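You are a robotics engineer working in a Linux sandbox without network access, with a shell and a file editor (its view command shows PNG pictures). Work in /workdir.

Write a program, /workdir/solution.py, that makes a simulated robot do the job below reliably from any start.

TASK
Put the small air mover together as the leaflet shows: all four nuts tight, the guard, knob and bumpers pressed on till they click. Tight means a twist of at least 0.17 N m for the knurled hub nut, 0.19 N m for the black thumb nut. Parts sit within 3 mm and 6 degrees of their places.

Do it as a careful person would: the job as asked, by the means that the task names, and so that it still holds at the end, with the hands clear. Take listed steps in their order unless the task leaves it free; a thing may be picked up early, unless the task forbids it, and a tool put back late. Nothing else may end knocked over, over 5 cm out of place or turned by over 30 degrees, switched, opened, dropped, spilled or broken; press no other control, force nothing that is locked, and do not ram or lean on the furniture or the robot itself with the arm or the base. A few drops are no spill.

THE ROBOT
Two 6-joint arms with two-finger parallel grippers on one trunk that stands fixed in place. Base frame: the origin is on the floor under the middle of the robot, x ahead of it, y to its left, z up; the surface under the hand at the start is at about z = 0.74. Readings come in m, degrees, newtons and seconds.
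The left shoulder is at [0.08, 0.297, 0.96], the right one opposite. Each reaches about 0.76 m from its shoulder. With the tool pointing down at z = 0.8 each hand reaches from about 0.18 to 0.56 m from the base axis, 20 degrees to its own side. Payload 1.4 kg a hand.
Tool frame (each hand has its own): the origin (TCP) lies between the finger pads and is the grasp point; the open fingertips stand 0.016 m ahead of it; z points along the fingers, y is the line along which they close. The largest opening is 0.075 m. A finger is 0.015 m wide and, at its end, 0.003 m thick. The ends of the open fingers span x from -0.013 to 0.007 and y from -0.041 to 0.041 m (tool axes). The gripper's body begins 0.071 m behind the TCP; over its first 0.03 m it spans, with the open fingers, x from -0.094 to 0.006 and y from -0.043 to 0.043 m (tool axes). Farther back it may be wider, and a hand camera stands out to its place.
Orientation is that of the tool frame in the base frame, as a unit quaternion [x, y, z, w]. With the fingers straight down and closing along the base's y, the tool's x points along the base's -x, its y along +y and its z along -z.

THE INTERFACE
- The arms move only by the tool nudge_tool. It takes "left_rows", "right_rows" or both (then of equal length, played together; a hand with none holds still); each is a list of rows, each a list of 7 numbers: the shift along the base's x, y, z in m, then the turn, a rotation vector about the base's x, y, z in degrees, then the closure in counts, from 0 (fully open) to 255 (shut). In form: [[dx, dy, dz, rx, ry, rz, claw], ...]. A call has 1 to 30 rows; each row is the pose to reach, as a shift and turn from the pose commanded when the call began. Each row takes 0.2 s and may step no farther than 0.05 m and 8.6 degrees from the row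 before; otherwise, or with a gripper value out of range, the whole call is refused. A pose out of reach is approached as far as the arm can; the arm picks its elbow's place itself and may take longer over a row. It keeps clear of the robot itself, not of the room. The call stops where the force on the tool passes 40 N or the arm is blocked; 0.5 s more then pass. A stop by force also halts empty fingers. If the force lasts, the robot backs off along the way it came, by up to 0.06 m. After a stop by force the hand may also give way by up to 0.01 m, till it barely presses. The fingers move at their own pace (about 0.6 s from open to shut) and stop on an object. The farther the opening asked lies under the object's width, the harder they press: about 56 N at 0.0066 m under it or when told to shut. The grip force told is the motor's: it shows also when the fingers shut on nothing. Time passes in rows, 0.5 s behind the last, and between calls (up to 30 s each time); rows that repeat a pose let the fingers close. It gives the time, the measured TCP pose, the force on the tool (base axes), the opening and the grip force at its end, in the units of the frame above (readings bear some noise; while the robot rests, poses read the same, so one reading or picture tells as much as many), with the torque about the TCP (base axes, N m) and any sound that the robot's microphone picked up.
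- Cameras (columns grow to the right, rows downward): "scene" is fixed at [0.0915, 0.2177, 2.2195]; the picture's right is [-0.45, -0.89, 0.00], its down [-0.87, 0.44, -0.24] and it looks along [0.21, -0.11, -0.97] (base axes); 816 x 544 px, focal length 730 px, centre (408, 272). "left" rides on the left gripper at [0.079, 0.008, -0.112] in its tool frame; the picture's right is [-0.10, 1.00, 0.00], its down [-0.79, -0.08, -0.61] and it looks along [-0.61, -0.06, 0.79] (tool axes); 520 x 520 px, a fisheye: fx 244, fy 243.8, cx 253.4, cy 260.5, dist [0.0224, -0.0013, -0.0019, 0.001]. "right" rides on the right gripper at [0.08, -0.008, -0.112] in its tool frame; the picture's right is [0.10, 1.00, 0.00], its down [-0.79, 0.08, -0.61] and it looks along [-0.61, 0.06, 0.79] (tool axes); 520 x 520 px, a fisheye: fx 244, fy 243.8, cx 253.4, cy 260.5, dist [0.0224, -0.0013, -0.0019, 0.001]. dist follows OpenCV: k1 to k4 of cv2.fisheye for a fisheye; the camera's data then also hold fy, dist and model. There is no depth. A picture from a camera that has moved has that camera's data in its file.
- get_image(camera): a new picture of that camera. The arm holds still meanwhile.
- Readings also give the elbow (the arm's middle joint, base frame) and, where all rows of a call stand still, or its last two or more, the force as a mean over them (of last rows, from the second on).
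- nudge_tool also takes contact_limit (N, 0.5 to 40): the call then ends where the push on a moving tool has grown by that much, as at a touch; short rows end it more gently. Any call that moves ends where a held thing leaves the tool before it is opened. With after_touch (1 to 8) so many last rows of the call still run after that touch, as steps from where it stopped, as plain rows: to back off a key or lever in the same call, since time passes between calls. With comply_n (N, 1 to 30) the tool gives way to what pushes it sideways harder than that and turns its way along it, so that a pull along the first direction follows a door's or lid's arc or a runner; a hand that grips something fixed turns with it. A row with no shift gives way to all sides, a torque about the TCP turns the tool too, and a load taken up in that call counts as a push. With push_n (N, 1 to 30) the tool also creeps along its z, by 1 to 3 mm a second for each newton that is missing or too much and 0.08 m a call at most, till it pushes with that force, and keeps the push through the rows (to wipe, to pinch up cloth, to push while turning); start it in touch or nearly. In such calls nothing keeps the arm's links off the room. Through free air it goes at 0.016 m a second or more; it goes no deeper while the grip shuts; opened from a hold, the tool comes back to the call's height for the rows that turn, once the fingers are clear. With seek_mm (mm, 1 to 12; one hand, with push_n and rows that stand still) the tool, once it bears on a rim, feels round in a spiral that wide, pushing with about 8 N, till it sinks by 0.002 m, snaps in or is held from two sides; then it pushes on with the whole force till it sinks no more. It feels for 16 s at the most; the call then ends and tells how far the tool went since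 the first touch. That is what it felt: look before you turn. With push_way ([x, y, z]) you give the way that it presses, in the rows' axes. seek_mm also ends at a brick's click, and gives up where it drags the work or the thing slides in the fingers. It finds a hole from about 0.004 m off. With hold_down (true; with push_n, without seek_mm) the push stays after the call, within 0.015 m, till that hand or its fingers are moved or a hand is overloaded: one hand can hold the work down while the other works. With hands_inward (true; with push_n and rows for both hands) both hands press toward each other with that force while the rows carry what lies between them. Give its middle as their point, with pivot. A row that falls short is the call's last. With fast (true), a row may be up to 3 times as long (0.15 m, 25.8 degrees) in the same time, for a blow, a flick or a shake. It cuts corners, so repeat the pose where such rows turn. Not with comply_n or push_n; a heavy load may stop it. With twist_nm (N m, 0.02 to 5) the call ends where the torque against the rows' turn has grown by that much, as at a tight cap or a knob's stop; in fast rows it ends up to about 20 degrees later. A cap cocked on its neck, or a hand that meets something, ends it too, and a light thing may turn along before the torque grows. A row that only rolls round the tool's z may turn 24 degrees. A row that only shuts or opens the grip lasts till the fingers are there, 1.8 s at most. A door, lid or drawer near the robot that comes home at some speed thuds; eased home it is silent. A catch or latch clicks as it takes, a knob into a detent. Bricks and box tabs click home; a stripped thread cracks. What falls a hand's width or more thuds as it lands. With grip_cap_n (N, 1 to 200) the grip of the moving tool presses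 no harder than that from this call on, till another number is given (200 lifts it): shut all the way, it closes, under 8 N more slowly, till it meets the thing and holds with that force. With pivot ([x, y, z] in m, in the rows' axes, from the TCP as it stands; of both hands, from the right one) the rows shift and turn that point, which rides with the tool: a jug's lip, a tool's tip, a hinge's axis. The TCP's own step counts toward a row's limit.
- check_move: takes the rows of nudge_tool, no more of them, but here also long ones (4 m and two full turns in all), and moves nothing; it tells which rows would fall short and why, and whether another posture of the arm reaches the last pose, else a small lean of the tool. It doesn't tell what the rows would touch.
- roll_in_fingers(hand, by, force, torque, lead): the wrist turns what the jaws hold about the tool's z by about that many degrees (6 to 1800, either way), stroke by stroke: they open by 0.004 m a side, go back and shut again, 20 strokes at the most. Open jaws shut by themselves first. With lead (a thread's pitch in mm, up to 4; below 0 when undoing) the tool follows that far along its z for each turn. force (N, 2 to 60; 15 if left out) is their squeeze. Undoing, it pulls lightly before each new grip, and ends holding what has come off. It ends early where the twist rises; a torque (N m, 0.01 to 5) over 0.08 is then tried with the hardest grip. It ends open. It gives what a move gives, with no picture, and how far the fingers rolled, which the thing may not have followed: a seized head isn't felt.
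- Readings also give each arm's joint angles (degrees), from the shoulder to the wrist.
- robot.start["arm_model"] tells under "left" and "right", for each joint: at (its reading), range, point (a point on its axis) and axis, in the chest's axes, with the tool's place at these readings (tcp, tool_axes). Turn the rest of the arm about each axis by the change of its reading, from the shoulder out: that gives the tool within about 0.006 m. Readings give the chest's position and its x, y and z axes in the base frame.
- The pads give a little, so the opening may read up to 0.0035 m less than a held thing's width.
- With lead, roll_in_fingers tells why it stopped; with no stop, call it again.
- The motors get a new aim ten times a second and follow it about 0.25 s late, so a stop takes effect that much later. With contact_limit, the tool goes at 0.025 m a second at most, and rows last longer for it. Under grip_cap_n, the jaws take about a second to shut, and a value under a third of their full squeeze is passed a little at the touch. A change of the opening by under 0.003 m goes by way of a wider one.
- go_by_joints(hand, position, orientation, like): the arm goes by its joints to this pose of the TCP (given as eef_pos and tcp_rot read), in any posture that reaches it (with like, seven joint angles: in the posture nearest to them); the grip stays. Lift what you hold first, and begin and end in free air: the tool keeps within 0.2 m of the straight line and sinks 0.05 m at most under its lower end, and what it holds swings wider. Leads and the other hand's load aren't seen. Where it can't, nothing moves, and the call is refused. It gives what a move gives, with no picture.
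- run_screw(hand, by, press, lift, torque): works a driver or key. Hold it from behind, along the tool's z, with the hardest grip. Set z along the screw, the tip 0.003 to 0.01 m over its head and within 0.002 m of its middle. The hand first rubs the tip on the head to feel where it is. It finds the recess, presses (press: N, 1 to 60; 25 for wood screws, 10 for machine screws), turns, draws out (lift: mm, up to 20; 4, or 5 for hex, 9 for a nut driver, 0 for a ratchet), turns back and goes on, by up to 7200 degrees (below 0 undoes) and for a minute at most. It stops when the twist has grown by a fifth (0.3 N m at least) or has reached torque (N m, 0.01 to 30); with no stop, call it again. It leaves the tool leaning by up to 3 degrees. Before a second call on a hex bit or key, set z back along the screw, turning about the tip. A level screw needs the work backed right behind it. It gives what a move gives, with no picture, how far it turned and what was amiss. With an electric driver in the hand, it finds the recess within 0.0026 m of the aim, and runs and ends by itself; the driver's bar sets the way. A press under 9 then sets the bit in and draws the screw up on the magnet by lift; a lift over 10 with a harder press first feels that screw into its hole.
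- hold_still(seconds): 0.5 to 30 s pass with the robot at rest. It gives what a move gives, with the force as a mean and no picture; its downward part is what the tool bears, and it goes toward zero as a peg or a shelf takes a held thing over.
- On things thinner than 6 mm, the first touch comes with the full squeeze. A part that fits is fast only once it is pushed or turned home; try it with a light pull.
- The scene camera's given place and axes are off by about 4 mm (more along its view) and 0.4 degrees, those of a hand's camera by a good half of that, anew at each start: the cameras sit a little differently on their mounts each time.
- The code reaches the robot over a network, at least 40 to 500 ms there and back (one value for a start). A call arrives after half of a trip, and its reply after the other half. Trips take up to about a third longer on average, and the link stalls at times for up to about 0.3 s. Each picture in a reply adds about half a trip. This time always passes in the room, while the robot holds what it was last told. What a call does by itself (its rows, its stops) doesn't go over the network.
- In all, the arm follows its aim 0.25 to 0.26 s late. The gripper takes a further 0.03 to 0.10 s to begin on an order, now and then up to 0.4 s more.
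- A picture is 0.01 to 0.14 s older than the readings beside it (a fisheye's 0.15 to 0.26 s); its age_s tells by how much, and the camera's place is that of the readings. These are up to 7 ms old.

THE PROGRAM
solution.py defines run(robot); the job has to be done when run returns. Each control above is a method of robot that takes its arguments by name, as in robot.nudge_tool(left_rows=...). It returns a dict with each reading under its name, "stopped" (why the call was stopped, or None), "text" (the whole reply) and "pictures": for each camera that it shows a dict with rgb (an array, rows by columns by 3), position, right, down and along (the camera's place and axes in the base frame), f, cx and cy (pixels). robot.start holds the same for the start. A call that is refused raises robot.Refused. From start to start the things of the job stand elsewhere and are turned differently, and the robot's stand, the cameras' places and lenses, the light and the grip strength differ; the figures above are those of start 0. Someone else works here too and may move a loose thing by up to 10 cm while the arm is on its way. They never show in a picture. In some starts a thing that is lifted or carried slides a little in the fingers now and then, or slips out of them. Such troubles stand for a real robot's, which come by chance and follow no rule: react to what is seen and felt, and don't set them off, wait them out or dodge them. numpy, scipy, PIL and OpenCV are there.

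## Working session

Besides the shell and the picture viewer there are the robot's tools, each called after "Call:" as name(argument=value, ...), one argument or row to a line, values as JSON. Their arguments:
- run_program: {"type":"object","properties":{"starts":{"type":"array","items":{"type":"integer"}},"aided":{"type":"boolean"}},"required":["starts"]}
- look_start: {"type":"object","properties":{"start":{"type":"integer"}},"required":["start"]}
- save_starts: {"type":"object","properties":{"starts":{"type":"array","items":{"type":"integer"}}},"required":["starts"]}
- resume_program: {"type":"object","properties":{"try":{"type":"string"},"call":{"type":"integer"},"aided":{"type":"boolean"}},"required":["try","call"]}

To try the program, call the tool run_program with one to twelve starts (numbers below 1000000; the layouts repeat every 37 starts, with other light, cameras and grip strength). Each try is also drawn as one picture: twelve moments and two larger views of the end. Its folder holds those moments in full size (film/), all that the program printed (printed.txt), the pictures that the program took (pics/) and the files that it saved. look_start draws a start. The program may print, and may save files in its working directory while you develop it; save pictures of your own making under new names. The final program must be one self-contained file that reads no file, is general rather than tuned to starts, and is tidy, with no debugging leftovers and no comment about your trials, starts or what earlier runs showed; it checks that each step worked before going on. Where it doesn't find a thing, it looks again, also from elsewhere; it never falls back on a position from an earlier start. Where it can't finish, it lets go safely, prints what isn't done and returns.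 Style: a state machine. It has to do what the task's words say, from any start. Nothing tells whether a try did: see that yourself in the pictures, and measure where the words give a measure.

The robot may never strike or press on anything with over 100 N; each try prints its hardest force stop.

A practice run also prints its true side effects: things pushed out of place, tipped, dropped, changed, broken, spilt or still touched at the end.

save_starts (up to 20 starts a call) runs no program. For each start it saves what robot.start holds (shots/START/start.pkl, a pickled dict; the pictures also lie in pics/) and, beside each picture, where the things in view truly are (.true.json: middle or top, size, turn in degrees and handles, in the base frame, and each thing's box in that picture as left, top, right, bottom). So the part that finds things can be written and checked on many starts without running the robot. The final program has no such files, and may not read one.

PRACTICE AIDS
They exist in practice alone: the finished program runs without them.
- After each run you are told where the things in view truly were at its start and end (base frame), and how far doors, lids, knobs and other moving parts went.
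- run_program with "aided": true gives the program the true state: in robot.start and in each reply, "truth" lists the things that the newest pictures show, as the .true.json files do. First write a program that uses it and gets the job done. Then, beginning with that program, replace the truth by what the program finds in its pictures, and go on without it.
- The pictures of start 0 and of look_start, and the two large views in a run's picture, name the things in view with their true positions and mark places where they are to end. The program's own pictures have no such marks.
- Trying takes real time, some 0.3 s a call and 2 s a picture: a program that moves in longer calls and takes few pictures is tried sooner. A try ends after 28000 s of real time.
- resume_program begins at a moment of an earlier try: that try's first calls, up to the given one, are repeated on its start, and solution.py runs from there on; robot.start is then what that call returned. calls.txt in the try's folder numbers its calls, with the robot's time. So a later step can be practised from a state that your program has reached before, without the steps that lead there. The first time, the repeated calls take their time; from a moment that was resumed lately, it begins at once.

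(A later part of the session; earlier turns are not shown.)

```bash
cd /workdir; cat src/g_plan.py
```

```text
# ---------------------------------------------------------------- seats and holds

# The leaflet's steps: the part, what it goes on, where, the heights (mm) at which it rests and at which it
# first meets its seat, and how it is fastened.
LEAFLET = [
    ('mount', 'lower', PINS, 7, 31.2, None),
    ('motor', 'lower', [O], 21, 31.2, None),
    ('impeller', 'motor', [O], 28, 62.7, None),
    ('hub nut', 'motor', [O], 58, 62.7, 'screw'),
    ('knob', 'lower', [KNOB_SHAFT], 34, 44, 'press'),
    ('capacitor', 'lower', [SOCKET], 16, 32, None),
    ('grille', 'lower', [SLOT], 7, 43, None),
    ('upper', 'lower', [O], 44, 60, None),
    ('nut', 'lower', POSTS, 98, 103.6, 'screw'),
    ('bumper', 'upper', PEGS, 47, 55.3, 'press'),
    ('guard', 'upper', [O], 55, 61, 'press'),
]
# How far each nut runs down its thread, and the thread's pitch.
THREADS = {'hub nut': (7 * MM, 1.05 * MM), 'nut': (6 * MM, 1.0 * MM)}
LIFT, HOVER = 0.025, 0.006


@dataclass(eq=False)
class Seat:
    """A place for a part on another part or, without a base, on the table."""
    kind: str
    base: Body
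    local: np.ndarray
    depth: float = 0.0
    fastening: str = None
    part: Body = None
    attempts: int = 0
    turned: float = 0.0
    done: bool = False

    @property
    def gates(self):
        """The heights over its rest at which the part has to be in line; the upper shell passes the grille first."""
        return (42 * MM, self.depth) if self.kind == 'upper' and self.base else (self.depth,)

    @property
    def pose(self):
        return self.local if self.base is None else self.base.pose @ self.local

    def miss(self, part):
        """How far the part is from this seat, where the two meet: the upper shell at its ears, all else at its foot."""
        mouth = np.array([[0, 0, 44 * MM * (self.kind == 'upper')]])
        return (carried(part.pose, mouth) - carried(self.pose, mouth))[0]

    def skew(self, part):
        """How far the part leans, and how far it is turned, against this seat."""
        yaw = wrapped(yaw_of(part.pose) - yaw_of(self.pose), PERIOD[self.kind]) if self.kind in PERIOD else 0.0
        return norm(part.pose[:3, 2] - self.pose[:3, 2]), yaw


@dataclass(frozen=True)
class Grip:
    """How a part is held (mm, degrees): how low the fingertips go, how wide it is there, how much wider the jaws
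    open, how far from the centre they sit, the lines they may close along, and the tool's best tilt."""
    tip: float
    width: float
    slack: float = 14
    radius: float = 0
    lines: range = range(0, 360, 10)
    tilt: float = 0
    centre: tuple = O

    @property
    def opening(self):
        return (self.width + self.slack) * MM

    def outline(self):
        """Points on the open hand and, with a margin behind them, on the shut fingers."""
        shut = gripper_points(self.width * MM) - [3 * MM, 0, 0]
        return np.r_[gripper_points(self.opening), shut[(shut[:, 2] < 14 * MM) & (shut[:, 2] > -20 * MM) & (shut[:, 0] < 0)]]


GRIPS = {
    'mount': Grip(3, 20), 'nut': Grip(4, 25), 'hub nut': Grip(3, 24), 'bumper': Grip(6, 20), 'knob': Grip(4, 28),
    'capacitor': Grip(27, 26), 'motor': Grip(36, 7.5), 'impeller': Grip(8, 25.5), 'guard': Grip(14, 24),
    'grille': Grip(56, 4.5, 16, lines=range(0, 360, 180)),
    'upper': Grip(33, 43, 18, 68.5, range(100, 350, 10), 20),
    'lower': Grip(20, 4, 18, 88, range(100, 350, 10), 20),
}
PEG_GRIPS = [Grip(48.5, 7.5, centre=peg) for peg in PEGS]
PAD = np.array([0, 0, 9 * MM])
TILTS = np.array([0, 10, 20, 30, 38, 45, 52, 59]) * DEG
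LINES = np.arange(0, 360, 10)


def hold_pose(grip, tilt, side, line):
    """The tool's pose in the part's frame, with the jaws closing along this line (degrees)."""
    tilt, side, line = np.broadcast_arrays(tilt, side, line)
    R = pointing((line + side) * DEG, tilt)
    spot = np.stack([*polar(grip.radius, line), 7 * (np.cos(tilt) + np.abs(np.sin(tilt)))], -1) + [*grip.centre, grip.tip]
    return frame(R, spot * MM - R @ PAD)


def crowding(room):
    return np.where(room > 1.5 * MM, 12 * np.exp(-np.abs(room) / (3 * MM)), np.inf)


@functools.lru_cache(None)
def holds(kind, grip):
    """All holds on a part, by tilt, side and line, and how awkward each is in itself."""
    tilt, side, line = np.meshgrid(TILTS, [90, -90] if grip.radius else [90], LINES, indexing='ij')
    poses = hold_pose(grip, tilt, side, line)
    room = SHAPES[kind].distance(carried(poses, gripper_points(grip.opening)).reshape(-1, 3))
    cost = (tilt / DEG - grip.tilt) ** 2 / (20 if grip.tilt else 30) ** 2 + crowding(room.reshape(*tilt.shape, -1).min(-1) + MM)
    return poses, np.where(np.isin(line, grip.lines), cost - cost.min(), np.inf)


def strain(arm, tools, rise):
    """How awkward these tool poses, and those so much above them, are for the arm's joints."""
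    q = arm.joints(tools)
    room = np.minimum(joint_room(q), joint_room(arm.joints(shifted(tools, rise * UP))))
    cost = (q[..., 5] / (110 * DEG)) ** 2 + (42 * DEG / q[..., 2]) ** 4 + 2 * np.exp(-np.abs(room) / (5 * DEG))
    return np.where(room > 0, cost, np.inf)


def tool_costs(world, arm, part, tools, rise):
    """How awkward these tool poses are: for the joints, the hand's room and the camera, or as they have failed."""
    cost = strain(arm, tools, rise)
    usable = np.isfinite(cost)
    if usable.any():
        tools = tools[usable]
        cost[usable] += crowding(world.clearance(tools, part.grip.outline, part))
        cost[usable] += 3 * world.blinded(arm, shifted(tools, (rise - LIFT + HOVER) * UP), part)
        for off in (difference(tools, failed) for failed in world.failures):
            cost[usable] += 4 * np.exp(-norm(off[:, 3:]) / (50 * DEG)) * (norm(off[:, :2]) < 0.03)
    return cost


def hold_costs(world, part, poses, rise, roughly=False):
    """The costs of all holds, by arm, tilt, side and line, for the part standing in these poses."""
    tools, own = holds(part.kind, part.grip)
    usable = np.isfinite(own)
    tools = poses[..., None, :, :] @ tools[usable]
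    table = np.full(poses.shape[:-2] + (2,) + own.shape, np.inf)
    table[..., usable] = own[usable] / 2 + np.stack(
        [strain(arm, tools, rise) if roughly else tool_costs(world, arm, part, tools, rise) for arm in world.arms], -2)
    return table


def alike(table, kind):
    """For each hold, the cost of the best one that the part's symmetry makes equal to it."""
    steps = round(PERIOD.get(kind, 10 * DEG) / (10 * DEG))
    return np.tile(table.reshape(*table.shape[:-1], -1, steps).min(-2), len(LINES) // steps)


def least(table):
    return table.min((-1, -2, -3, -4))


def pick_cost(world, part):
    return least(hold_costs(world, part, part.pose, LIFT))


# ---------------------------------------------------------------- planning

RELAY_COST, HARD_PICK = 3.0, 8.0
# By how many degrees a righting may fall short of a quarter turn, and at what cost: onto a broad base, and a narrow one.
# One that does not turn the part at all only takes it to a better place.
RIGHTINGS = ((0, 0), (10, 0.5), (20, 2), (28, 5), (90, 12)), ((0, 0), (7, 1), (14, 4), (90, 12))


@dataclass
class Leg:
    """One hand takes one part, by this hold, to this seat."""
    arm: Arm
    part: Body
    grip: Grip
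    hold: np.ndarray
    seat: Seat
    cost: float
    righting: bool = False

    @property
    def overlap(self):
        """How far the fingertips go down beside the part."""
        return min(np.ptp(self.part.shape.points @ self.part.pose[2, :3]) - self.grip.tip * MM, 0.03)


def best_leg(world, part, table, seat):
    index = np.unravel_index(table.argmin(), table.shape)
    return Leg(world.arms[index[0]], part, part.grip, holds(part.kind, part.grip)[0][index[1:]], seat, table[index])


NO_LEG = Leg(None, None, None, None, None, np.inf)


def cheapest(legs):
    return min(legs, key=lambda leg: leg.cost, default=NO_LEG)


def free_poses(world, part, taken=()):
    """Poses in which the part could stand on the table, clear of all else and of these poses of the lower shell."""
    x, y = (np.arange(a, b, 0.035) for a, b in zip(*world.bounds))
    yaws = np.arange(0, PERIOD.get(part.kind, 30 * DEG) - DEG, 30 * DEG)
    poses = np.array([upright(a, b, TABLE, yaw) for a, b, yaw in itertools.product(x, y, yaws)])
    poses = poses[np.min([norm(poses[:, :2, 3] - arm.root[:2]) for arm in world.arms], 0) < 0.6]
    points = carried(poses, part.shape.footprint())
    inside = (points[..., :2] > world.bounds[0] - 5 * MM) & (points[..., :2] < world.bounds[1] + 5 * MM)
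    poses, points = poses[inside.all((1, 2))], points[inside.all((1, 2))]
    others = [b for b in world.things if b is not part] + [Body('lower', CASING, None, T) for T in taken]
    room = np.min([b.distance(points).min(1) for b in others], 0)
    return poses[room > (0.012 if part.shape.radius > 0.05 else 0.028)]


def plan_stop(world, part, take, put=None, taken=()):
    """The best leg to a free place on the table from which the part can be taken on; its cost is that of both legs."""
    def totals(there):
        onward = least(there if put is None else there + put)
        return take + alike(there, part.kind) + onward[..., None, None, None, None] + RELAY_COST

    poses = free_poses(world, part, taken)
    poses = poses[::1 + len(poses) // 200]
    if not len(poses) or not np.isfinite(least(take)):
        return NO_LEG
    way = 2 * norm(poses[:, :3, 3] - part.place)
    order = np.argsort(least(totals(hold_costs(world, part, poses, LIFT, True))) + way)
    return cheapest(best_leg(world, part, totals(hold_costs(world, part, poses[k], LIFT)) + way[k], Seat(part.kind, None, poses[k]))
                    for k in order[:8])


def plan_righting(world, part, taken=(), quarters=-1):
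    """A leg that tips a toppled part about the line of the jaws, by so much of a quarter turn that it falls the rest."""
    shape, lean = part.shape, part.lean * 90 * DEG
    rest = shape.resting(lean)
    waist = carried(rest, min(part.grip.tip * MM + 0.009, shape.high[2] - 0.004) * UP[None])[0] / MM
    grip = replace(part.grip, tip=max(waist[2] - 9.5, 2.5), centre=tuple(waist[:2]))
    level = inverse(rest) @ hold_pose(grip, np.arange(-35, 51, 5)[:, None] * DEG, 90, [0, 180]).reshape(-1, 4, 4)
    spins = upright(0, 0, 0, np.arange(0, 360, 360 if part.lean == 1 else 15) * DEG)
    spots = free_poses(world, part, taken)
    spots = (spots[::1 + len(spots) // 25, None] @ upright(0, 0, 0, np.arange(0, 360, 30) * DEG)).reshape(-1, 4, 4)
    way = 2 * norm(spots[:, :3, 3] - part.place)
    options = []
    for arm, hold in itertools.product(world.arms, level if len(spots) else ()):
        take = tool_costs(world, arm, part, part.pose @ spins @ hold, LIFT)
        if np.isinf(take.min()) or carried(rest @ hold, grip.outline)[:, 2].min() < 0:
            continue
        for short, penalty in RIGHTINGS[part.lean == 2 or shape.radius > 0.025]:
            put = shape.resting(lean + quarters * (90 - short) * DEG) @ hold
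            drop = max(2 * MM - carried(put, grip.outline)[:, 2].min(), 0)
            tools = shifted(spots @ put, drop * UP)
            cost = take.min() + penalty + (drop / (4 * MM)) ** 2 + way
            if drop < 0.008:
                options.append(((cost + strain(arm, tools, LIFT)).min(), cost, arm, spins[take.argmin()] @ hold, tools))
    legs = []
    for _, cost, arm, hold, tools in sorted(options, key=lambda option: option[0])[:5]:
        cost = cost + tool_costs(world, arm, part, tools, LIFT)
        legs.append(Leg(arm, part, grip, hold, Seat(part.kind, None, tools[cost.argmin()] @ inverse(hold)), cost.min(), True))
    return cheapest(legs)


def plan_aside(world, part, taken):
    if part.lean:
        return plan_righting(world, part, taken)
    return plan_stop(world, part, hold_costs(world, part, part.pose, LIFT), taken=taken)


def plan_leg(world, part, seat):
    """The next leg of the part's way to its seat: straight there, or to a stop where it is gripped anew."""
    if part.lean:
        return plan_righting(world, part)
    take = hold_costs(world, part, part.pose, LIFT)
    fetch = plan_fetch(world, part) if part.kind == 'upper' and least(take) > HARD_PICK else NO_LEG
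    if fetch is not NO_LEG:
        return fetch
    grazing = (TILTS[:, None, None] / (26 * DEG)) ** 4
    put = alike(hold_costs(world, part, seat.pose, seat.depth + LIFT), part.kind) + grazing
    leg = best_leg(world, part, take + put, seat)
    if leg.cost > (least(take) + least(put) + RELAY_COST + 0.5) and part.kind != 'grille':
        leg = cheapest([leg, plan_stop(world, part, take, put)])
    return leg


def way_between(start, end):
    step = difference(end, start)
    return np.array([nudged(start, share * step) for share in np.linspace(0, 1, 7)])


def in_the_way(world, shell, poses):
    """The things that the shell would meet in these poses, or would stand too close to in the last."""
    points = carried(poses, shell.shape.footprint())
    wanted = np.r_[np.full(len(poses) - 1, 0.008), 0.02]
    rooms = {b: b.distance(points).min(1) for b in world.things if b.parent is None and b is not shell}
    return [b for b, room in rooms.items() if (room < np.minimum(wanted, room[0] - MM)).any()]


def clearing_cost(things):
    return sum(np.inf if b.kind in ('stand', 'lower') else 0.7 + 25 * b.shape.radius for b in things)


@contextlib.contextmanager
def imagined(body, **changes):
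    before = dict(vars(body))
    vars(body).update(changes)
    yield
    vars(body).update(before)


def shut_off(world, shell, pose):
    """The small parts that no hand could get at once the shell stood, closed, in this pose."""
    small = [b for b in world.things if b.parent is None and b.seen and b.shape.radius < 0.032 and b.grip]
    with imagined(shell, local=pose, shape=CASING):
        return [b for b in small if 0 < b.place[0] - shell.place[0] and norm(b.place - shell.place) < 0.32
                and pick_cost(world, b) > HARD_PICK]


def plan_shell(world, seats):
    """The pose of the lower shell in which these seats are easiest to reach, counting the work of getting it there."""
    shell, grille = world.first('lower'), world.first('grille')
    x, y, _ = shell.place
    moves = itertools.product(np.arange(0, -0.22, -0.02), np.arange(-0.1, 0.11, 0.025), np.arange(-120, 121, 15) * DEG)
    poses = np.array([upright(x + dx, y + dy, TABLE, yaw_of(shell.pose) + yaw) for dx, dy, yaw in moves])
    front = carried(poses, shell.shape.footprint())[..., 0].min(1)
    poses = np.r_[[shell.pose], poses[front > world.bounds[0, 0] - 0.01]]
    steps = difference(poses, shell.pose)
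    cost = (norm(steps) > 1e-6) * (2.5 + 4 * norm(steps[:, :3]) + norm(steps[:, 3:]) / (60 * DEG))
    for seat in seats:
        spot = (poses @ seat.local)[:, :2, 3]
        side = np.sign(sum(b.place[1] for b in world.things if b.kind == seat.kind and b.root.seen))
        far = np.array([(np.maximum(norm(spot - arm.root[:2]) - 0.42, 0) / 0.13) ** 3 for arm in world.arms])
        cost += (far + [[RELAY_COST / 2 * (arm.side != side)] for arm in world.arms]).min(0)
        cost += 2 * far.min(0) * (seat.fastening == 'screw')
        cost += (np.maximum((0.39 if seat.kind == 'grille' else 0.3) - spot[:, 0], 0) / 0.03) ** 2
        if seat.kind == 'grille' and grille.root.seen:
            put = alike(hold_costs(world, grille, poses @ seat.local, seat.depth + LIFT, True), 'grille')
            cost += np.minimum(least(hold_costs(world, grille, grille.pose, LIFT) + put), 30)
    best = np.inf, shell.pose
    for k in np.argsort(cost):
        if cost[k] > best[0]:
            break
        blockers = in_the_way(world, shell, way_between(shell.pose, poses[k]))
        total = cost[k] + clearing_cost(blockers)
        if total < best[0]:
            stuck = [pick_cost(world, b) > 12 for b in shut_off(world, shell, poses[k])]
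            best = min(best, (total + len(stuck) + 10 * sum(stuck), poses[k]), key=lambda t: t[0])
    return best[1]


def plan_drag(world, shell, goal, grip):
    """A hold on the shell by which one hand can draw it to the goal, or a good part of the way."""
    way = way_between(shell.pose, goal)
    pull = (goal[:3, 3] - shell.place) @ shell.pose[:3, :3]
    spots = holds(shell.kind, grip)[0][..., :2, 3]
    trailing = norm(pull) - spots @ pull[:2] / norm(spots)
    with imagined(shell, grip=grip):
        tables = hold_costs(world, shell, way, LIFT)
        return cheapest(best_leg(world, shell, tables[:n + 1].max(0) + tables[0] + 10 * trailing + 1.5 * (6 - n),
                                 Seat(shell.kind, None, way[n])) for n in (6, 4, 2))


def plan_fetch(world, shell):
    """The next leg in drawing the upper shell, where it is hard to lift, nearer by one of its pegs."""
    options = []
    for length, heading in itertools.product((0.04, 0.07, 0.1, 0.13), range(100, 261, 20)):
        way = way_between(shell.pose, shifted(shell.pose, [*polar(length, heading), 0]))
        blockers = in_the_way(world, shell, way)
        cost = least(hold_costs(world, shell, way[-1], LIFT, bool(blockers)))
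        if cost < HARD_PICK / 2 and np.isfinite(clearing_cost(blockers)):
            options.append((cost + 3 * clearing_cost(blockers) + 10 * length, way, blockers))
    legs = (plan_aside(world, blockers[0], way) if blockers else cheapest(plan_drag(world, shell, way[-1], grip) for grip in PEG_GRIPS)
            for _, way, blockers in sorted(options, key=lambda option: option[0]))
    return next((leg for leg in legs if np.isfinite(leg.cost)), NO_LEG)


def plan_strokes(world, nut, pose):
    """The arm, the tilt, and the first and last line (degrees) of the longest good stroke on a nut in this pose."""
    table = hold_costs(world, nut, pose, 0.012)[:, :, 0]
    own = holds(nut.kind, nut.grip)[1][:, 0] / 2
    worst, options = table - own, []
    for steps in range(1, 21):
        worst = np.maximum(worst, np.roll(table - own, steps, -1))
        cost = 40 / steps + worst + 2 * own
        arm, tilt, line = np.unravel_index(cost.argmin(), cost.shape)
        options.append((cost.min(), world.arms[arm], TILTS[tilt], LINES[line], LINES[line] - 10 * steps))
    cost, *stroke = min(options, key=lambda option: option[0])
    if not np.isfinite(cost):
        raise Trouble(f'no hand has room to turn the {nut.kind}')
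    return stroke
```

```bash
cd /workdir; cat src/h_states.py
```

```text
# ---------------------------------------------------------------- a part in the hand

def hold_spread(part, slide, swing, tight):
    """The covariance of a held part, in the tool's frame: it is free along the pads, and tight across them.

    The smaller the part, the less it swings, as the pads cover more of it.
    """
    swing *= min(1, part.shape.radius / 0.045) ** 1.5
    M = lever(part.local[:3, 3] - PAD)
    P = spread([slide / 2, tight, slide / 2], [2 * tight, swing, 2 * tight])
    P[:3, :3] += np.outer(part.local[:3, 2], part.local[:3, 2]) * (slide * MM) ** 2
    if len(part.grip.lines) == len(LINES):
        P[3:, 3:] += np.outer(part.local[:3, 2], part.local[:3, 2]) * (swing * DEG) ** 2
    if part.kind == 'upper':
        P += spread([0, 0.2, 0], [swing, 0, swing / 1.5])
    return M @ P @ M.T


def attach(world, arm, part, hold):
    """Notes that the shut jaws have centred and squared the part."""
    local = inverse(arm.pose) @ part.pose
    spot = carried(hold, PAD[None])
    axis = local[:3, 2] * [1, 0, 1]
    R = turn(np.cross(local[:3, 2], axis / norm(axis))) @ local[:3, :3]
    if part.kind == 'grille':
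        R = turn(np.cross(R @ hold[:3, 1], [0, 1, 0])) @ R
    part.local = frame(R, carried(local, spot)[0] * [1, 0, 1] - R @ spot[0])
    world.belief.reset(part, arm, arm.pose @ part.local, hold_spread(part, 1.5, 1.0, 0.3))
    arm.held, part.seen = part, True


def tool_for(arm, pose):
    """The tool's pose that gives the held part this pose, or the nearest one that is as good."""
    part = arm.held
    off = yaw_of(part.pose) - yaw_of(pose)
    if part.kind in PERIOD:
        off -= wrapped(off, PERIOD[part.kind])
    return pose @ upright(0, 0, 0, off) @ inverse(part.local)


def levelled(pose, height):
    return upright(*pose[:2, 3], height, yaw_of(pose))


# ---------------------------------------------------------------- the job

State = enum.Enum('State', 'SURVEY CHOOSE SEARCH ARRANGE REACH GRASP DRAG RIGHT CARRY ALIGN FEEL INSERT RELEASE '
                           'SCREW RECOVER FINISH')


class Assembly:
    """The state machine: each state does one step, checks it, and names the next state."""

    MOST_DRAGS, MOST_TROUBLES, MOST_LEGS = 4, 8, 30
    # The camera judges distance least well, so one attempt after another aims nearer or farther (mm).
    ATTEMPTS = (0.4, 1.8, -1.2, 0.4, 3, -2.5, 1, -0.5)

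    def __init__(self, robot):
        self.robot, self.world = robot, World(robot)
        self.shell = self.world.first('lower')
        self.seats = [Seat(kind, self.world.first(base), upright(x * MM, y * MM, rest * MM), (entry - rest) * MM, fastening)
                      for kind, base, spots, rest, entry, fastening in LEAFLET for x, y in spots]
        self.seat, self.leg, self.arm, self.wanted = self.seats[0], None, self.world.arms[0], None
        self.shell_goal, self.settled, self.drags, self.blocked_at = None, None, 0, []
        self.troubles, self.legs = collections.Counter(), collections.Counter()

    def run(self, state=State.SURVEY):
        while state is not None:
            state = self.step(state)

    def step(self, state):
        try:
            return getattr(self, state.name.lower())()
        except (Trouble, self.robot.Refused) as trouble:
            print(f'{self.seat.kind}, {state.name.lower()}: {trouble}')
            self.troubles[self.seat] += 1
            self.world.failures.append(self.arm.pose)
            return State.RECOVER if self.troubles[self.seat] <= self.MOST_TROUBLES else State.FINISH

    def loose(self, kind):
        """The parts of this kind that are in sight and not yet on their seats."""
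        seated = [seat.part for seat in self.seats]
        return [b for b in self.world.things if b.kind == kind and b.root.seen and b not in seated]

    def survey(self):
        world = self.world
        for arm, post in itertools.product(world.arms, LOOKOUTS):
            world.look_from(arm, post)
        for arm, post in itertools.product(world.arms, MORE_LOOKOUTS[:len(MORE_LOOKOUTS) // 2]):
            if world.unseen():
                world.look_from(arm, post)
        world.widen_bounds()
        return State.CHOOSE

    def choose(self):
        """Decides what has to be done next for the first open step of the leaflet."""
        if all(seat.done for seat in self.seats):
            return State.FINISH
        if self.seat.done:
            self.world.failures.clear()
        seat = self.seat = next(seat for seat in self.seats if not seat.done)
        self.legs[seat] += 1
        if self.legs[seat] > self.MOST_LEGS:
            return State.FINISH
        if not self.shell.seen or not (seat.part or self.loose(seat.kind)):
            self.wanted = seat.kind if self.shell.seen else 'lower'
            return State.SEARCH
        if seat.part:
            return State.SCREW
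        if self.settled is None or norm(self.settled - self.shell.place) > 0.04:
            return State.ARRANGE
        for part in sorted(self.loose(seat.kind), key=lambda b: norm(b.place - seat.pose[:3, 3])):
            self.leg = plan_leg(self.world, part, seat)
            if np.isfinite(self.leg.cost):
                return State.REACH
        for part in self.loose(seat.kind):
            part.root.seen = False
        raise Trouble('no hand can take the part to its seat')

    def search(self):
        """Looks for what is wanted from more and more places, beginning near where it was last.

        If that fails, it may have been taken for another small thing, so all of these are to be found anew.
        """
        world = self.world
        missing = [b.root for b in world.things if b.kind == self.wanted and not b.root.seen]
        last = max((b.place for b in missing), key=lambda place: place[0])
        for arm in sorted(world.arms, key=lambda arm: norm(arm.root - last)):
            for post in sorted(LOOKOUTS + MORE_LOOKOUTS, key=lambda post: norm(arm.post(*post)[:3, 3] - last)):
                world.look_from(arm, post)
                if any(b.seen for b in missing):
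                    world.widen_bounds()
                    return State.CARRY if self.arm.held else State.CHOOSE
        for thing in world.things:
            thing.seen &= thing.parent is not None or thing.shape.radius > 0.025
        self.troubles[self.seat] += self.MOST_TROUBLES // 2
        raise Trouble(f'the {self.wanted} is not to be found')

    def arrange(self):
        """Brings the lower shell within easy reach of both hands, first putting aside what is in its way."""
        world = self.world
        if self.shell_goal is None:
            self.shell_goal = plan_shell(world, [seat for seat in self.seats if not seat.done])
        way = way_between(self.shell.pose, self.shell_goal)
        blockers, trapped = in_the_way(world, self.shell, way), shut_off(world, self.shell, way[-1])
        with imagined(self.shell, local=way[-1]):
            costs_later = {b: pick_cost(world, b) for b in trapped}
        first = blockers + [b for b in trapped if pick_cost(world, b) <= costs_later[b]]
        if not blockers and self.drags < self.MOST_DRAGS and norm(difference(way[-1], way[0])) > 0.01:
            first.append(self.shell)
        legs = (plan_drag(world, b, way[-1], b.grip) if b is self.shell else plan_aside(world, b, way)
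                for b in first + [b for b in trapped if b not in first])
        self.leg = next((leg for leg in legs if np.isfinite(leg.cost)), None)
        if self.leg:
            return State.REACH
        self.shell_goal, self.settled = None, self.shell.place
        return State.CHOOSE

    def reach(self):
        """Brings the open hand over the part and sees that the part is still as planned."""
        leg, arm = self.leg, self.leg.arm
        self.arm, planned = arm, leg.part.pose
        arm.open_to(leg.grip.opening)
        self.world.travel(arm, shifted(planned @ leg.hold, (leg.overlap + 0.02) * UP))
        self.world.judge_posture(arm, self.world.look(arm), leg.part)
        off = difference(leg.part.pose, planned)
        return State.GRASP if leg.part.root.seen and norm(off[:3]) < 0.008 and norm(off[3:]) < 10 * DEG else State.CHOOSE

    def grasp(self):
        leg, arm, part = self.leg, self.arm, self.leg.part
        over = shifted(part.pose @ leg.hold, (leg.overlap + 0.008) * UP)
        if norm(difference(over, arm.pose)[:2]) > 0.004:
            arm.steer(over)
        if arm.steer(over, part.pose @ leg.hold, speed=0.01):
            raise Trouble('the fingers met something')
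        self.world.look(arm)
        off = norm(difference(part.pose @ leg.hold, arm.pose)[:3])
        if not part.root.seen or off > 0.007:
            raise Trouble('the part is not between the fingers')
        if off > 0.002:
            arm.steer(part.pose @ leg.hold)
        arm.grip((leg.grip.width - 13) * MM, grip_cap_n=200)
        if not max(leg.grip.width - 5, 2) < arm.gap / MM < leg.grip.width + 3:
            self.world.belief.loosen(part, flat(3, 2))
            raise Trouble('the jaws did not shut on the part')
        if part is self.shell or leg.grip in PEG_GRIPS:
            return State.DRAG
        lift = LIFT + self.seat.gates[0] * (part.parent is not None and part.kind != 'grille')
        attach(self.world, arm, part, leg.hold)
        arm.shift(lift * UP, 0.01)
        return State.RIGHT if leg.righting else State.CARRY

    def drag(self):
        arm, shell, goal = self.arm, self.leg.part, self.leg.seat.pose
        self.drags, self.shell_goal = self.drags + 1, None
        hold = inverse(shell.pose) @ arm.pose
        if not arm.move(*(way_between(shell.pose, goal)[1:] @ hold), speed=0.01, rest=2):
            arm.move(nudged(goal @ hold, difference(goal @ hold, arm.pose)), speed=0.006, rest=2)
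        self.world.belief.reset(shell, None, levelled(arm.pose @ inverse(hold), TABLE), flat(6, 5))
        self.let_go(self.leg.grip.opening, 0.045)
        self.world.look(arm, Belief.WIDE)
        return State.CHOOSE

    def right(self):
        """Turns a toppled part in the air, lets go of it on the table and looks how it has come to rest."""
        world, leg, arm = self.world, self.leg, self.arm
        goal = leg.seat.pose @ leg.hold
        world.travel(arm, shifted(goal, LIFT * UP))
        arm.steer(goal)
        self.let_go(leg.grip.opening, leg.overlap + 0.025)
        world.lose(leg.part, leg.seat.pose[:3, 3])
        world.look(arm, Belief.WIDE)
        return State.CHOOSE

    def check_hold(self):
        if not self.arm.gripping:
            raise Trouble('the part has slipped from the fingers')

    def carry(self):
        """Takes the held part to over its seat, or to a free place if this hold does not serve there."""
        world, arm, part, seat = self.world, self.arm, self.arm.held, self.leg.seat
        self.check_hold()
        if seat.base and not seat.base.root.seen:
            self.wanted = seat.base.root.kind
            return State.SEARCH
        turns = upright(0, 0, 0, np.arange(0, 6.28, PERIOD.get(part.kind, 5 * DEG)))
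        tools = seat.pose @ turns @ inverse(part.local)
        costs = tool_costs(world, arm, part, tools, seat.depth + LIFT)
        if not np.isfinite(costs.min()):
            self.leg.seat = self.spare_seat()
            return State.CARRY
        world.travel(arm, shifted(tools[costs.argmin()], (seat.depth + max(LIFT, 0.35 * part.shape.radius)) * UP))
        self.check_hold()
        self.blocked_at = []
        return State.ALIGN

    def spare_seat(self):
        """A free place on the table for the held part; the grille goes back into its stand."""
        arm, part = self.arm, self.arm.held
        if part.kind == 'grille' and self.leg.seat.base is self.shell:
            return Seat('grille', self.world.first('stand'), upright(0, 0, 5 * MM), 16 * MM)
        poses = free_poses(self.world, part)
        if part.kind not in PERIOD:
            poses = (poses[:, None] @ upright(0, 0, 0, np.arange(0, 6.28, 45 * DEG))).reshape(-1, 4, 4)
        costs = tool_costs(self.world, arm, part, poses @ inverse(part.local), LIFT) + 3 * norm(poses[:, :3, 3] - part.place)
        if part.kind == 'grille' or not np.isfinite(costs).any():
            raise Trouble('this hold serves neither at the seat nor on the table')
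        return Seat(part.kind, None, poses[costs.argmin()])

    def watch(self, slide, swing, first=False):
        """Looks at the held part, allowing that it has moved in the fingers by about so much (mm, degrees)."""
        world, part = self.world, self.arm.held
        self.check_hold()
        world.belief.loosen(part, hold_spread(part, slide, swing, 0.1))
        world.look(self.arm, Belief.WIDE if first else Belief.NARROW, World.SURE if first else World.HIDDEN)
        if part.match < World.SURE:
            world.belief.loosen(part, hold_spread(part, 3, 8, 0.2))
            world.look(self.arm, Belief.WIDE, World.HIDDEN)
        if part.shown and part.match < 0.3 and self.leg.seat.base:
            raise Trouble('the part does not show between the fingers as it should')

    def aim_offset(self):
        seat, away = self.leg.seat, (self.arm.held.place - self.arm.camera.place) * [1, 1, 0]
        return self.ATTEMPTS[seat.attempts % len(self.ATTEMPTS)] * MM * away / norm(away)

    def over_seat(self, height):
        """The tool's pose with the held part so high over its seat."""
        return shifted(tool_for(self.arm, self.leg.seat.pose), self.aim_offset() + height * UP)

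    def misalignment(self):
        """How far the held part is out of line with its seat, as a share of what is good enough."""
        part, seat = self.arm.held, self.leg.seat
        lean, yaw = seat.skew(part)
        return max(norm((seat.miss(part) - self.aim_offset())[:2]) / 0.0015,
                   lean / min(3 * DEG, 0.003 / part.shape.radius), abs(yaw) / min(2 * DEG, 0.0012 / part.shape.radius))

    def align(self):
        """Lowers the part to just over its seat, looking and correcting until it lines up."""
        arm, part, seat = self.arm, self.arm.held, self.leg.seat
        planned = seat.pose
        self.watch(1.5, 3, True)
        for gate in [gate for gate in seat.gates if gate == seat.depth or gate < seat.miss(part)[2]]:
            for _ in range(5):
                off = difference(seat.pose, planned)
                if seat.base and (not seat.base.root.seen or norm(off[:3]) > 0.015 or norm(off[3:]) > 10 * DEG):
                    return State.CARRY
                arm.steer(self.over_seat(max((seat.miss(part)[2] + gate + HOVER) / 2, gate + HOVER)), self.over_seat(gate + HOVER))
                if seat.base is None:
                    return State.INSERT
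                self.watch(0.3, 0.7)
                if self.misalignment() < 1:
                    break
            if self.misalignment() > 2.5:
                raise Trouble('the part does not come in line with its seat')
        return State.FEEL if seat.fastening == 'screw' and len(self.blocked_at) % 3 == 0 else State.INSERT

    def descend(self, aside=0.0):
        """Lowers the part into the mouth of its seat, or so far to one side of it."""
        poses = [self.over_seat(self.leg.seat.depth + height) for height in (HOVER / 2, -0.007 if self.leg.seat.fastening == 'screw' else -0.0085)]
        self.arm.steer(*shifted(np.array(poses), aside * self.arm.pose[:3, 1]), speed=0.005)

    def feel(self):
        """Sets a nut on its stud off centre, to learn how far down the hand gets when the nut does not go on."""
        arm, seat, heights = self.arm, self.leg.seat, []
        for aside in (0.0062, 0.009):
            self.descend(aside * (-1) ** len(self.blocked_at))
            heights.append(arm.read[2, 3])
            beside = norm(seat.miss(arm.held)[:2]) > 0.0042
            self.lift_off(seat.depth + HOVER)
            if beside:
                break
        self.blocked_at.append(max(heights))
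        return State.ALIGN

    def insert(self):
        """Sets the part in, or presses it on; if it does not go home, it is lifted and lined up anew."""
        arm, seat = self.arm, self.leg.seat
        if seat.base is None:
            arm.steer(self.over_seat(-0.002))
            return State.RELEASE
        clicks = arm.clicks
        self.descend()
        if self.press_home(clicks) if seat.fastening == 'press' else self.has_entered() and self.set_home():
            return State.RELEASE
        seat.attempts += 1
        if seat.attempts % 4 == 0:
            raise Trouble('the part does not go home on its seat')
        self.lift_off(seat.depth + HOVER)
        return State.ALIGN

    def press_home(self, clicks):
        """Presses step by step until there has been one click more."""
        for _ in range(6):
            if self.arm.clicks == clicks and self.arm.told('wrist_force')[2] < 20:
                self.arm.shift(-0.003 * UP, 0.004, 1)
        return self.arm.clicks > clicks

    def has_entered(self):
        """Whether the part has gone into the mouth of its seat: a nut deeper than beside it, all else freely."""
        arm, seat = self.arm, self.leg.seat

        def free(depth):
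            return seat.miss(arm.held)[2] < seat.depth - depth and arm.told('wrist_force')[2] < 6.5

        if seat.fastening == 'screw':
            self.blocked_at.append(arm.read[2, 3])
            return arm.read[2, 3] < max(self.blocked_at) - 0.002
        if seat.depth < 0.02 or not free(0.003):
            return free(0.003)
        arm.shift(-0.006 * UP, 0.005, 1)
        return free(0.007)

    def set_home(self):
        """Lowers a part that has passed the mouth of its seat the rest of the way, and sees that it got there."""
        arm, part, seat = self.arm, self.arm.held, self.leg.seat
        for beyond in (0.003, 0.004):
            arm.shift(-max(seat.miss(part)[2] + beyond, 0) * UP, 0.006, 1)
            self.watch(0.5, 1)
            if not 0.003 < seat.miss(part)[2] < 0.006:
                break
        return seat.miss(part)[2] < 0.003 and norm(seat.miss(part)[:2]) < 0.005

    def lift_off(self, height):
        arm = self.arm
        arm.ease()
        arm.shift(max(height - self.leg.seat.miss(arm.held)[2], HOVER) * UP, 0.008, 1)

    def let_go(self, gap, lift):
        """Takes the push off the hand, opens it and lifts it."""
        arm = self.arm
        arm.ease()
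        arm.grip(gap, grip_cap_n=200)
        arm.held = None
        arm.shift(lift * UP, 0.012, 1)

    def release(self):
        """Lets go of the part and sees that it stays where it was put."""
        world, arm, part, seat = self.world, self.arm, self.arm.held, self.leg.seat
        self.check_hold()
        pose = levelled(part.pose, seat.pose[2, 3])
        world.belief.reset(part, seat.base, pose, spread([1, 1, 2], [1, 1, 2]) if seat.base else flat(2, 2))
        world.belief.loosen(self.shell, flat(1, 0.5))
        self.let_go(self.leg.grip.opening, self.leg.overlap + 0.02)
        world.look(arm)
        if seat.base is None:
            return State.CHOOSE
        if seat.base.root.seen and part.match < 0.3:
            world.lose(part)
            raise Trouble('the part has not stayed on its seat')
        if norm(seat.miss(part)) > 0.0045 or max(np.abs(seat.skew(part))) > 6 * DEG:
            if seat.fastening != 'press':
                world.belief.loosen(part, spread(3, 3))
                raise Trouble('the part sits askew')
            print(f'The {part.kind} has clicked on, but seems to sit askew.')
        world.belief.reset(part, seat.base, levelled(part.pose, seat.pose[2, 3]), spread(0.4, 0.3))
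        seat.part, seat.done = part, seat.fastening != 'screw'
        return State.CHOOSE

    def screw(self):
        """Runs a nut down with light, quick strokes and tightens it with the full grip."""
        world, seat, nut = self.world, self.seat, self.seat.part
        grip, (length, pitch) = nut.grip, THREADS[nut.kind]
        arm, tilt, first, last = plan_strokes(world, nut, shifted(seat.pose, -length * UP))
        self.arm = arm

        def sunk():
            return min(length, pitch * seat.turned / 360)

        def tools(lines):
            return shifted(seat.pose, -sunk() * UP) @ hold_pose(grip, tilt, 90, lines)

        def line():
            x, y, _ = arm.pose[:3, 1] @ seat.pose[:3, :3]
            return (first + last) / 2 + wrapped(np.arctan2(-y, -x) / DEG - (first + last) / 2, 360)

        def swing(end, step, sink=0.0, **options):
            start, count = line(), int(abs(end - line()) / step) + 1
            share = np.arange(1, count + 1) / count
            poses = shifted(tools(start + (end - start) * share), -sink * np.outer(share, UP))
            return arm.play(arm.reading_for(poses), 1, fast=bool(step > 6), **options), start - line()

        def stroke(end, step, squeeze, twist):
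            """Turns the nut; returns whether it held against this twist."""
            arm.grip(0, grip_cap_n=squeeze)
            if abs(arm.gap / MM - grip.width + 1) > 3.5:
                raise Trouble('the jaws did not shut on the nut')
            stopped, angle = swing(end, step, 0.0015, twist_nm=twist)
            seat.turned += angle
            arm.grip(grip.opening)
            nut.local = levelled(nut.local, seat.local[2, 3] - sunk())
            return 'torque' in (stopped or '')

        def centre():
            world.belief.loosen(self.shell, flat(1.5, 1))
            world.look(arm)
            off = norm(difference(tools(first), arm.pose)[:2])
            if not self.shell.seen or off > 0.012:
                raise Trouble('the shell has moved')
            if norm(difference(tools(first), arm.pose)[:3]) > 0.0015:
                arm.steer(tools(first))

        arm.open_to(grip.opening)
        world.travel(arm, shifted(tools(first), 0.028 * UP))
        centre()
        quick, snug = 20 - 12 * np.sin(tilt), False
        for count in itertools.count():
            if count % 3 == 0:
                centre()
            if not snug:
                snug = stroke(last, quick, 15, 0.15)
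            elif stroke(max(last, first - 70), 3, 200, 0.27) and seat.turned > 0.6 * 360 * length / pitch:
                break
            else:
                snug = False
            swing(first, quick)
            if seat.turned > 2 * 360 * length / pitch or count > 100:
                seat.turned = 0.0
                raise Trouble('the nut does not come tight')
        arm.shift(0.03 * UP, 0.012, 1)
        nut.local = levelled(nut.local, seat.local[2, 3] - length)
        world.belief.loosen(nut, spread([0, 0, 2], 0))
        world.belief.loosen(self.shell, flat(1.5, 1))
        world.look(arm)
        seat.done = True
        return State.CHOOSE

    def recover(self):
        """Backs the hand out of the trouble; a part that is still held is tried again, or put down and gripped anew."""
        arm = self.arm
        if arm.held and not arm.gripping:
            self.world.lose(arm.held)
            arm.held = None
        if arm.held and self.leg.righting:
            return State.RIGHT
        if arm.held:
            self.lift_off(self.leg.seat.gates[0] + 0.015)
            if self.troubles[self.seat] % 2 == 0:
                self.leg.seat = self.spare_seat()
            return State.CARRY
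        self.let_go(arm.gap + 0.013, 0.04)
        self.world.look(arm, Belief.WIDE)
        return State.CHOOSE

    def finish(self):
        """Puts down what is still held, takes the hands away and tells what is left undone."""
        arm = self.arm
        with contextlib.suppress(Trouble, self.robot.Refused):
            if arm.held:
                self.leg.seat = self.spare_seat()
                self.carry()
                self.align()
                self.insert()
                self.release()
        for arm in self.world.arms:
            with contextlib.suppress(Trouble, self.robot.Refused):
                self.world.park(arm)
        left = [seat.kind + ' (not tight)' * bool(seat.part) for seat in self.seats if not seat.done]
        print('Not done: ' + ', '.join(left) if left else 'The air mover is assembled.')


def run(robot):
    Assembly(robot).run()
```

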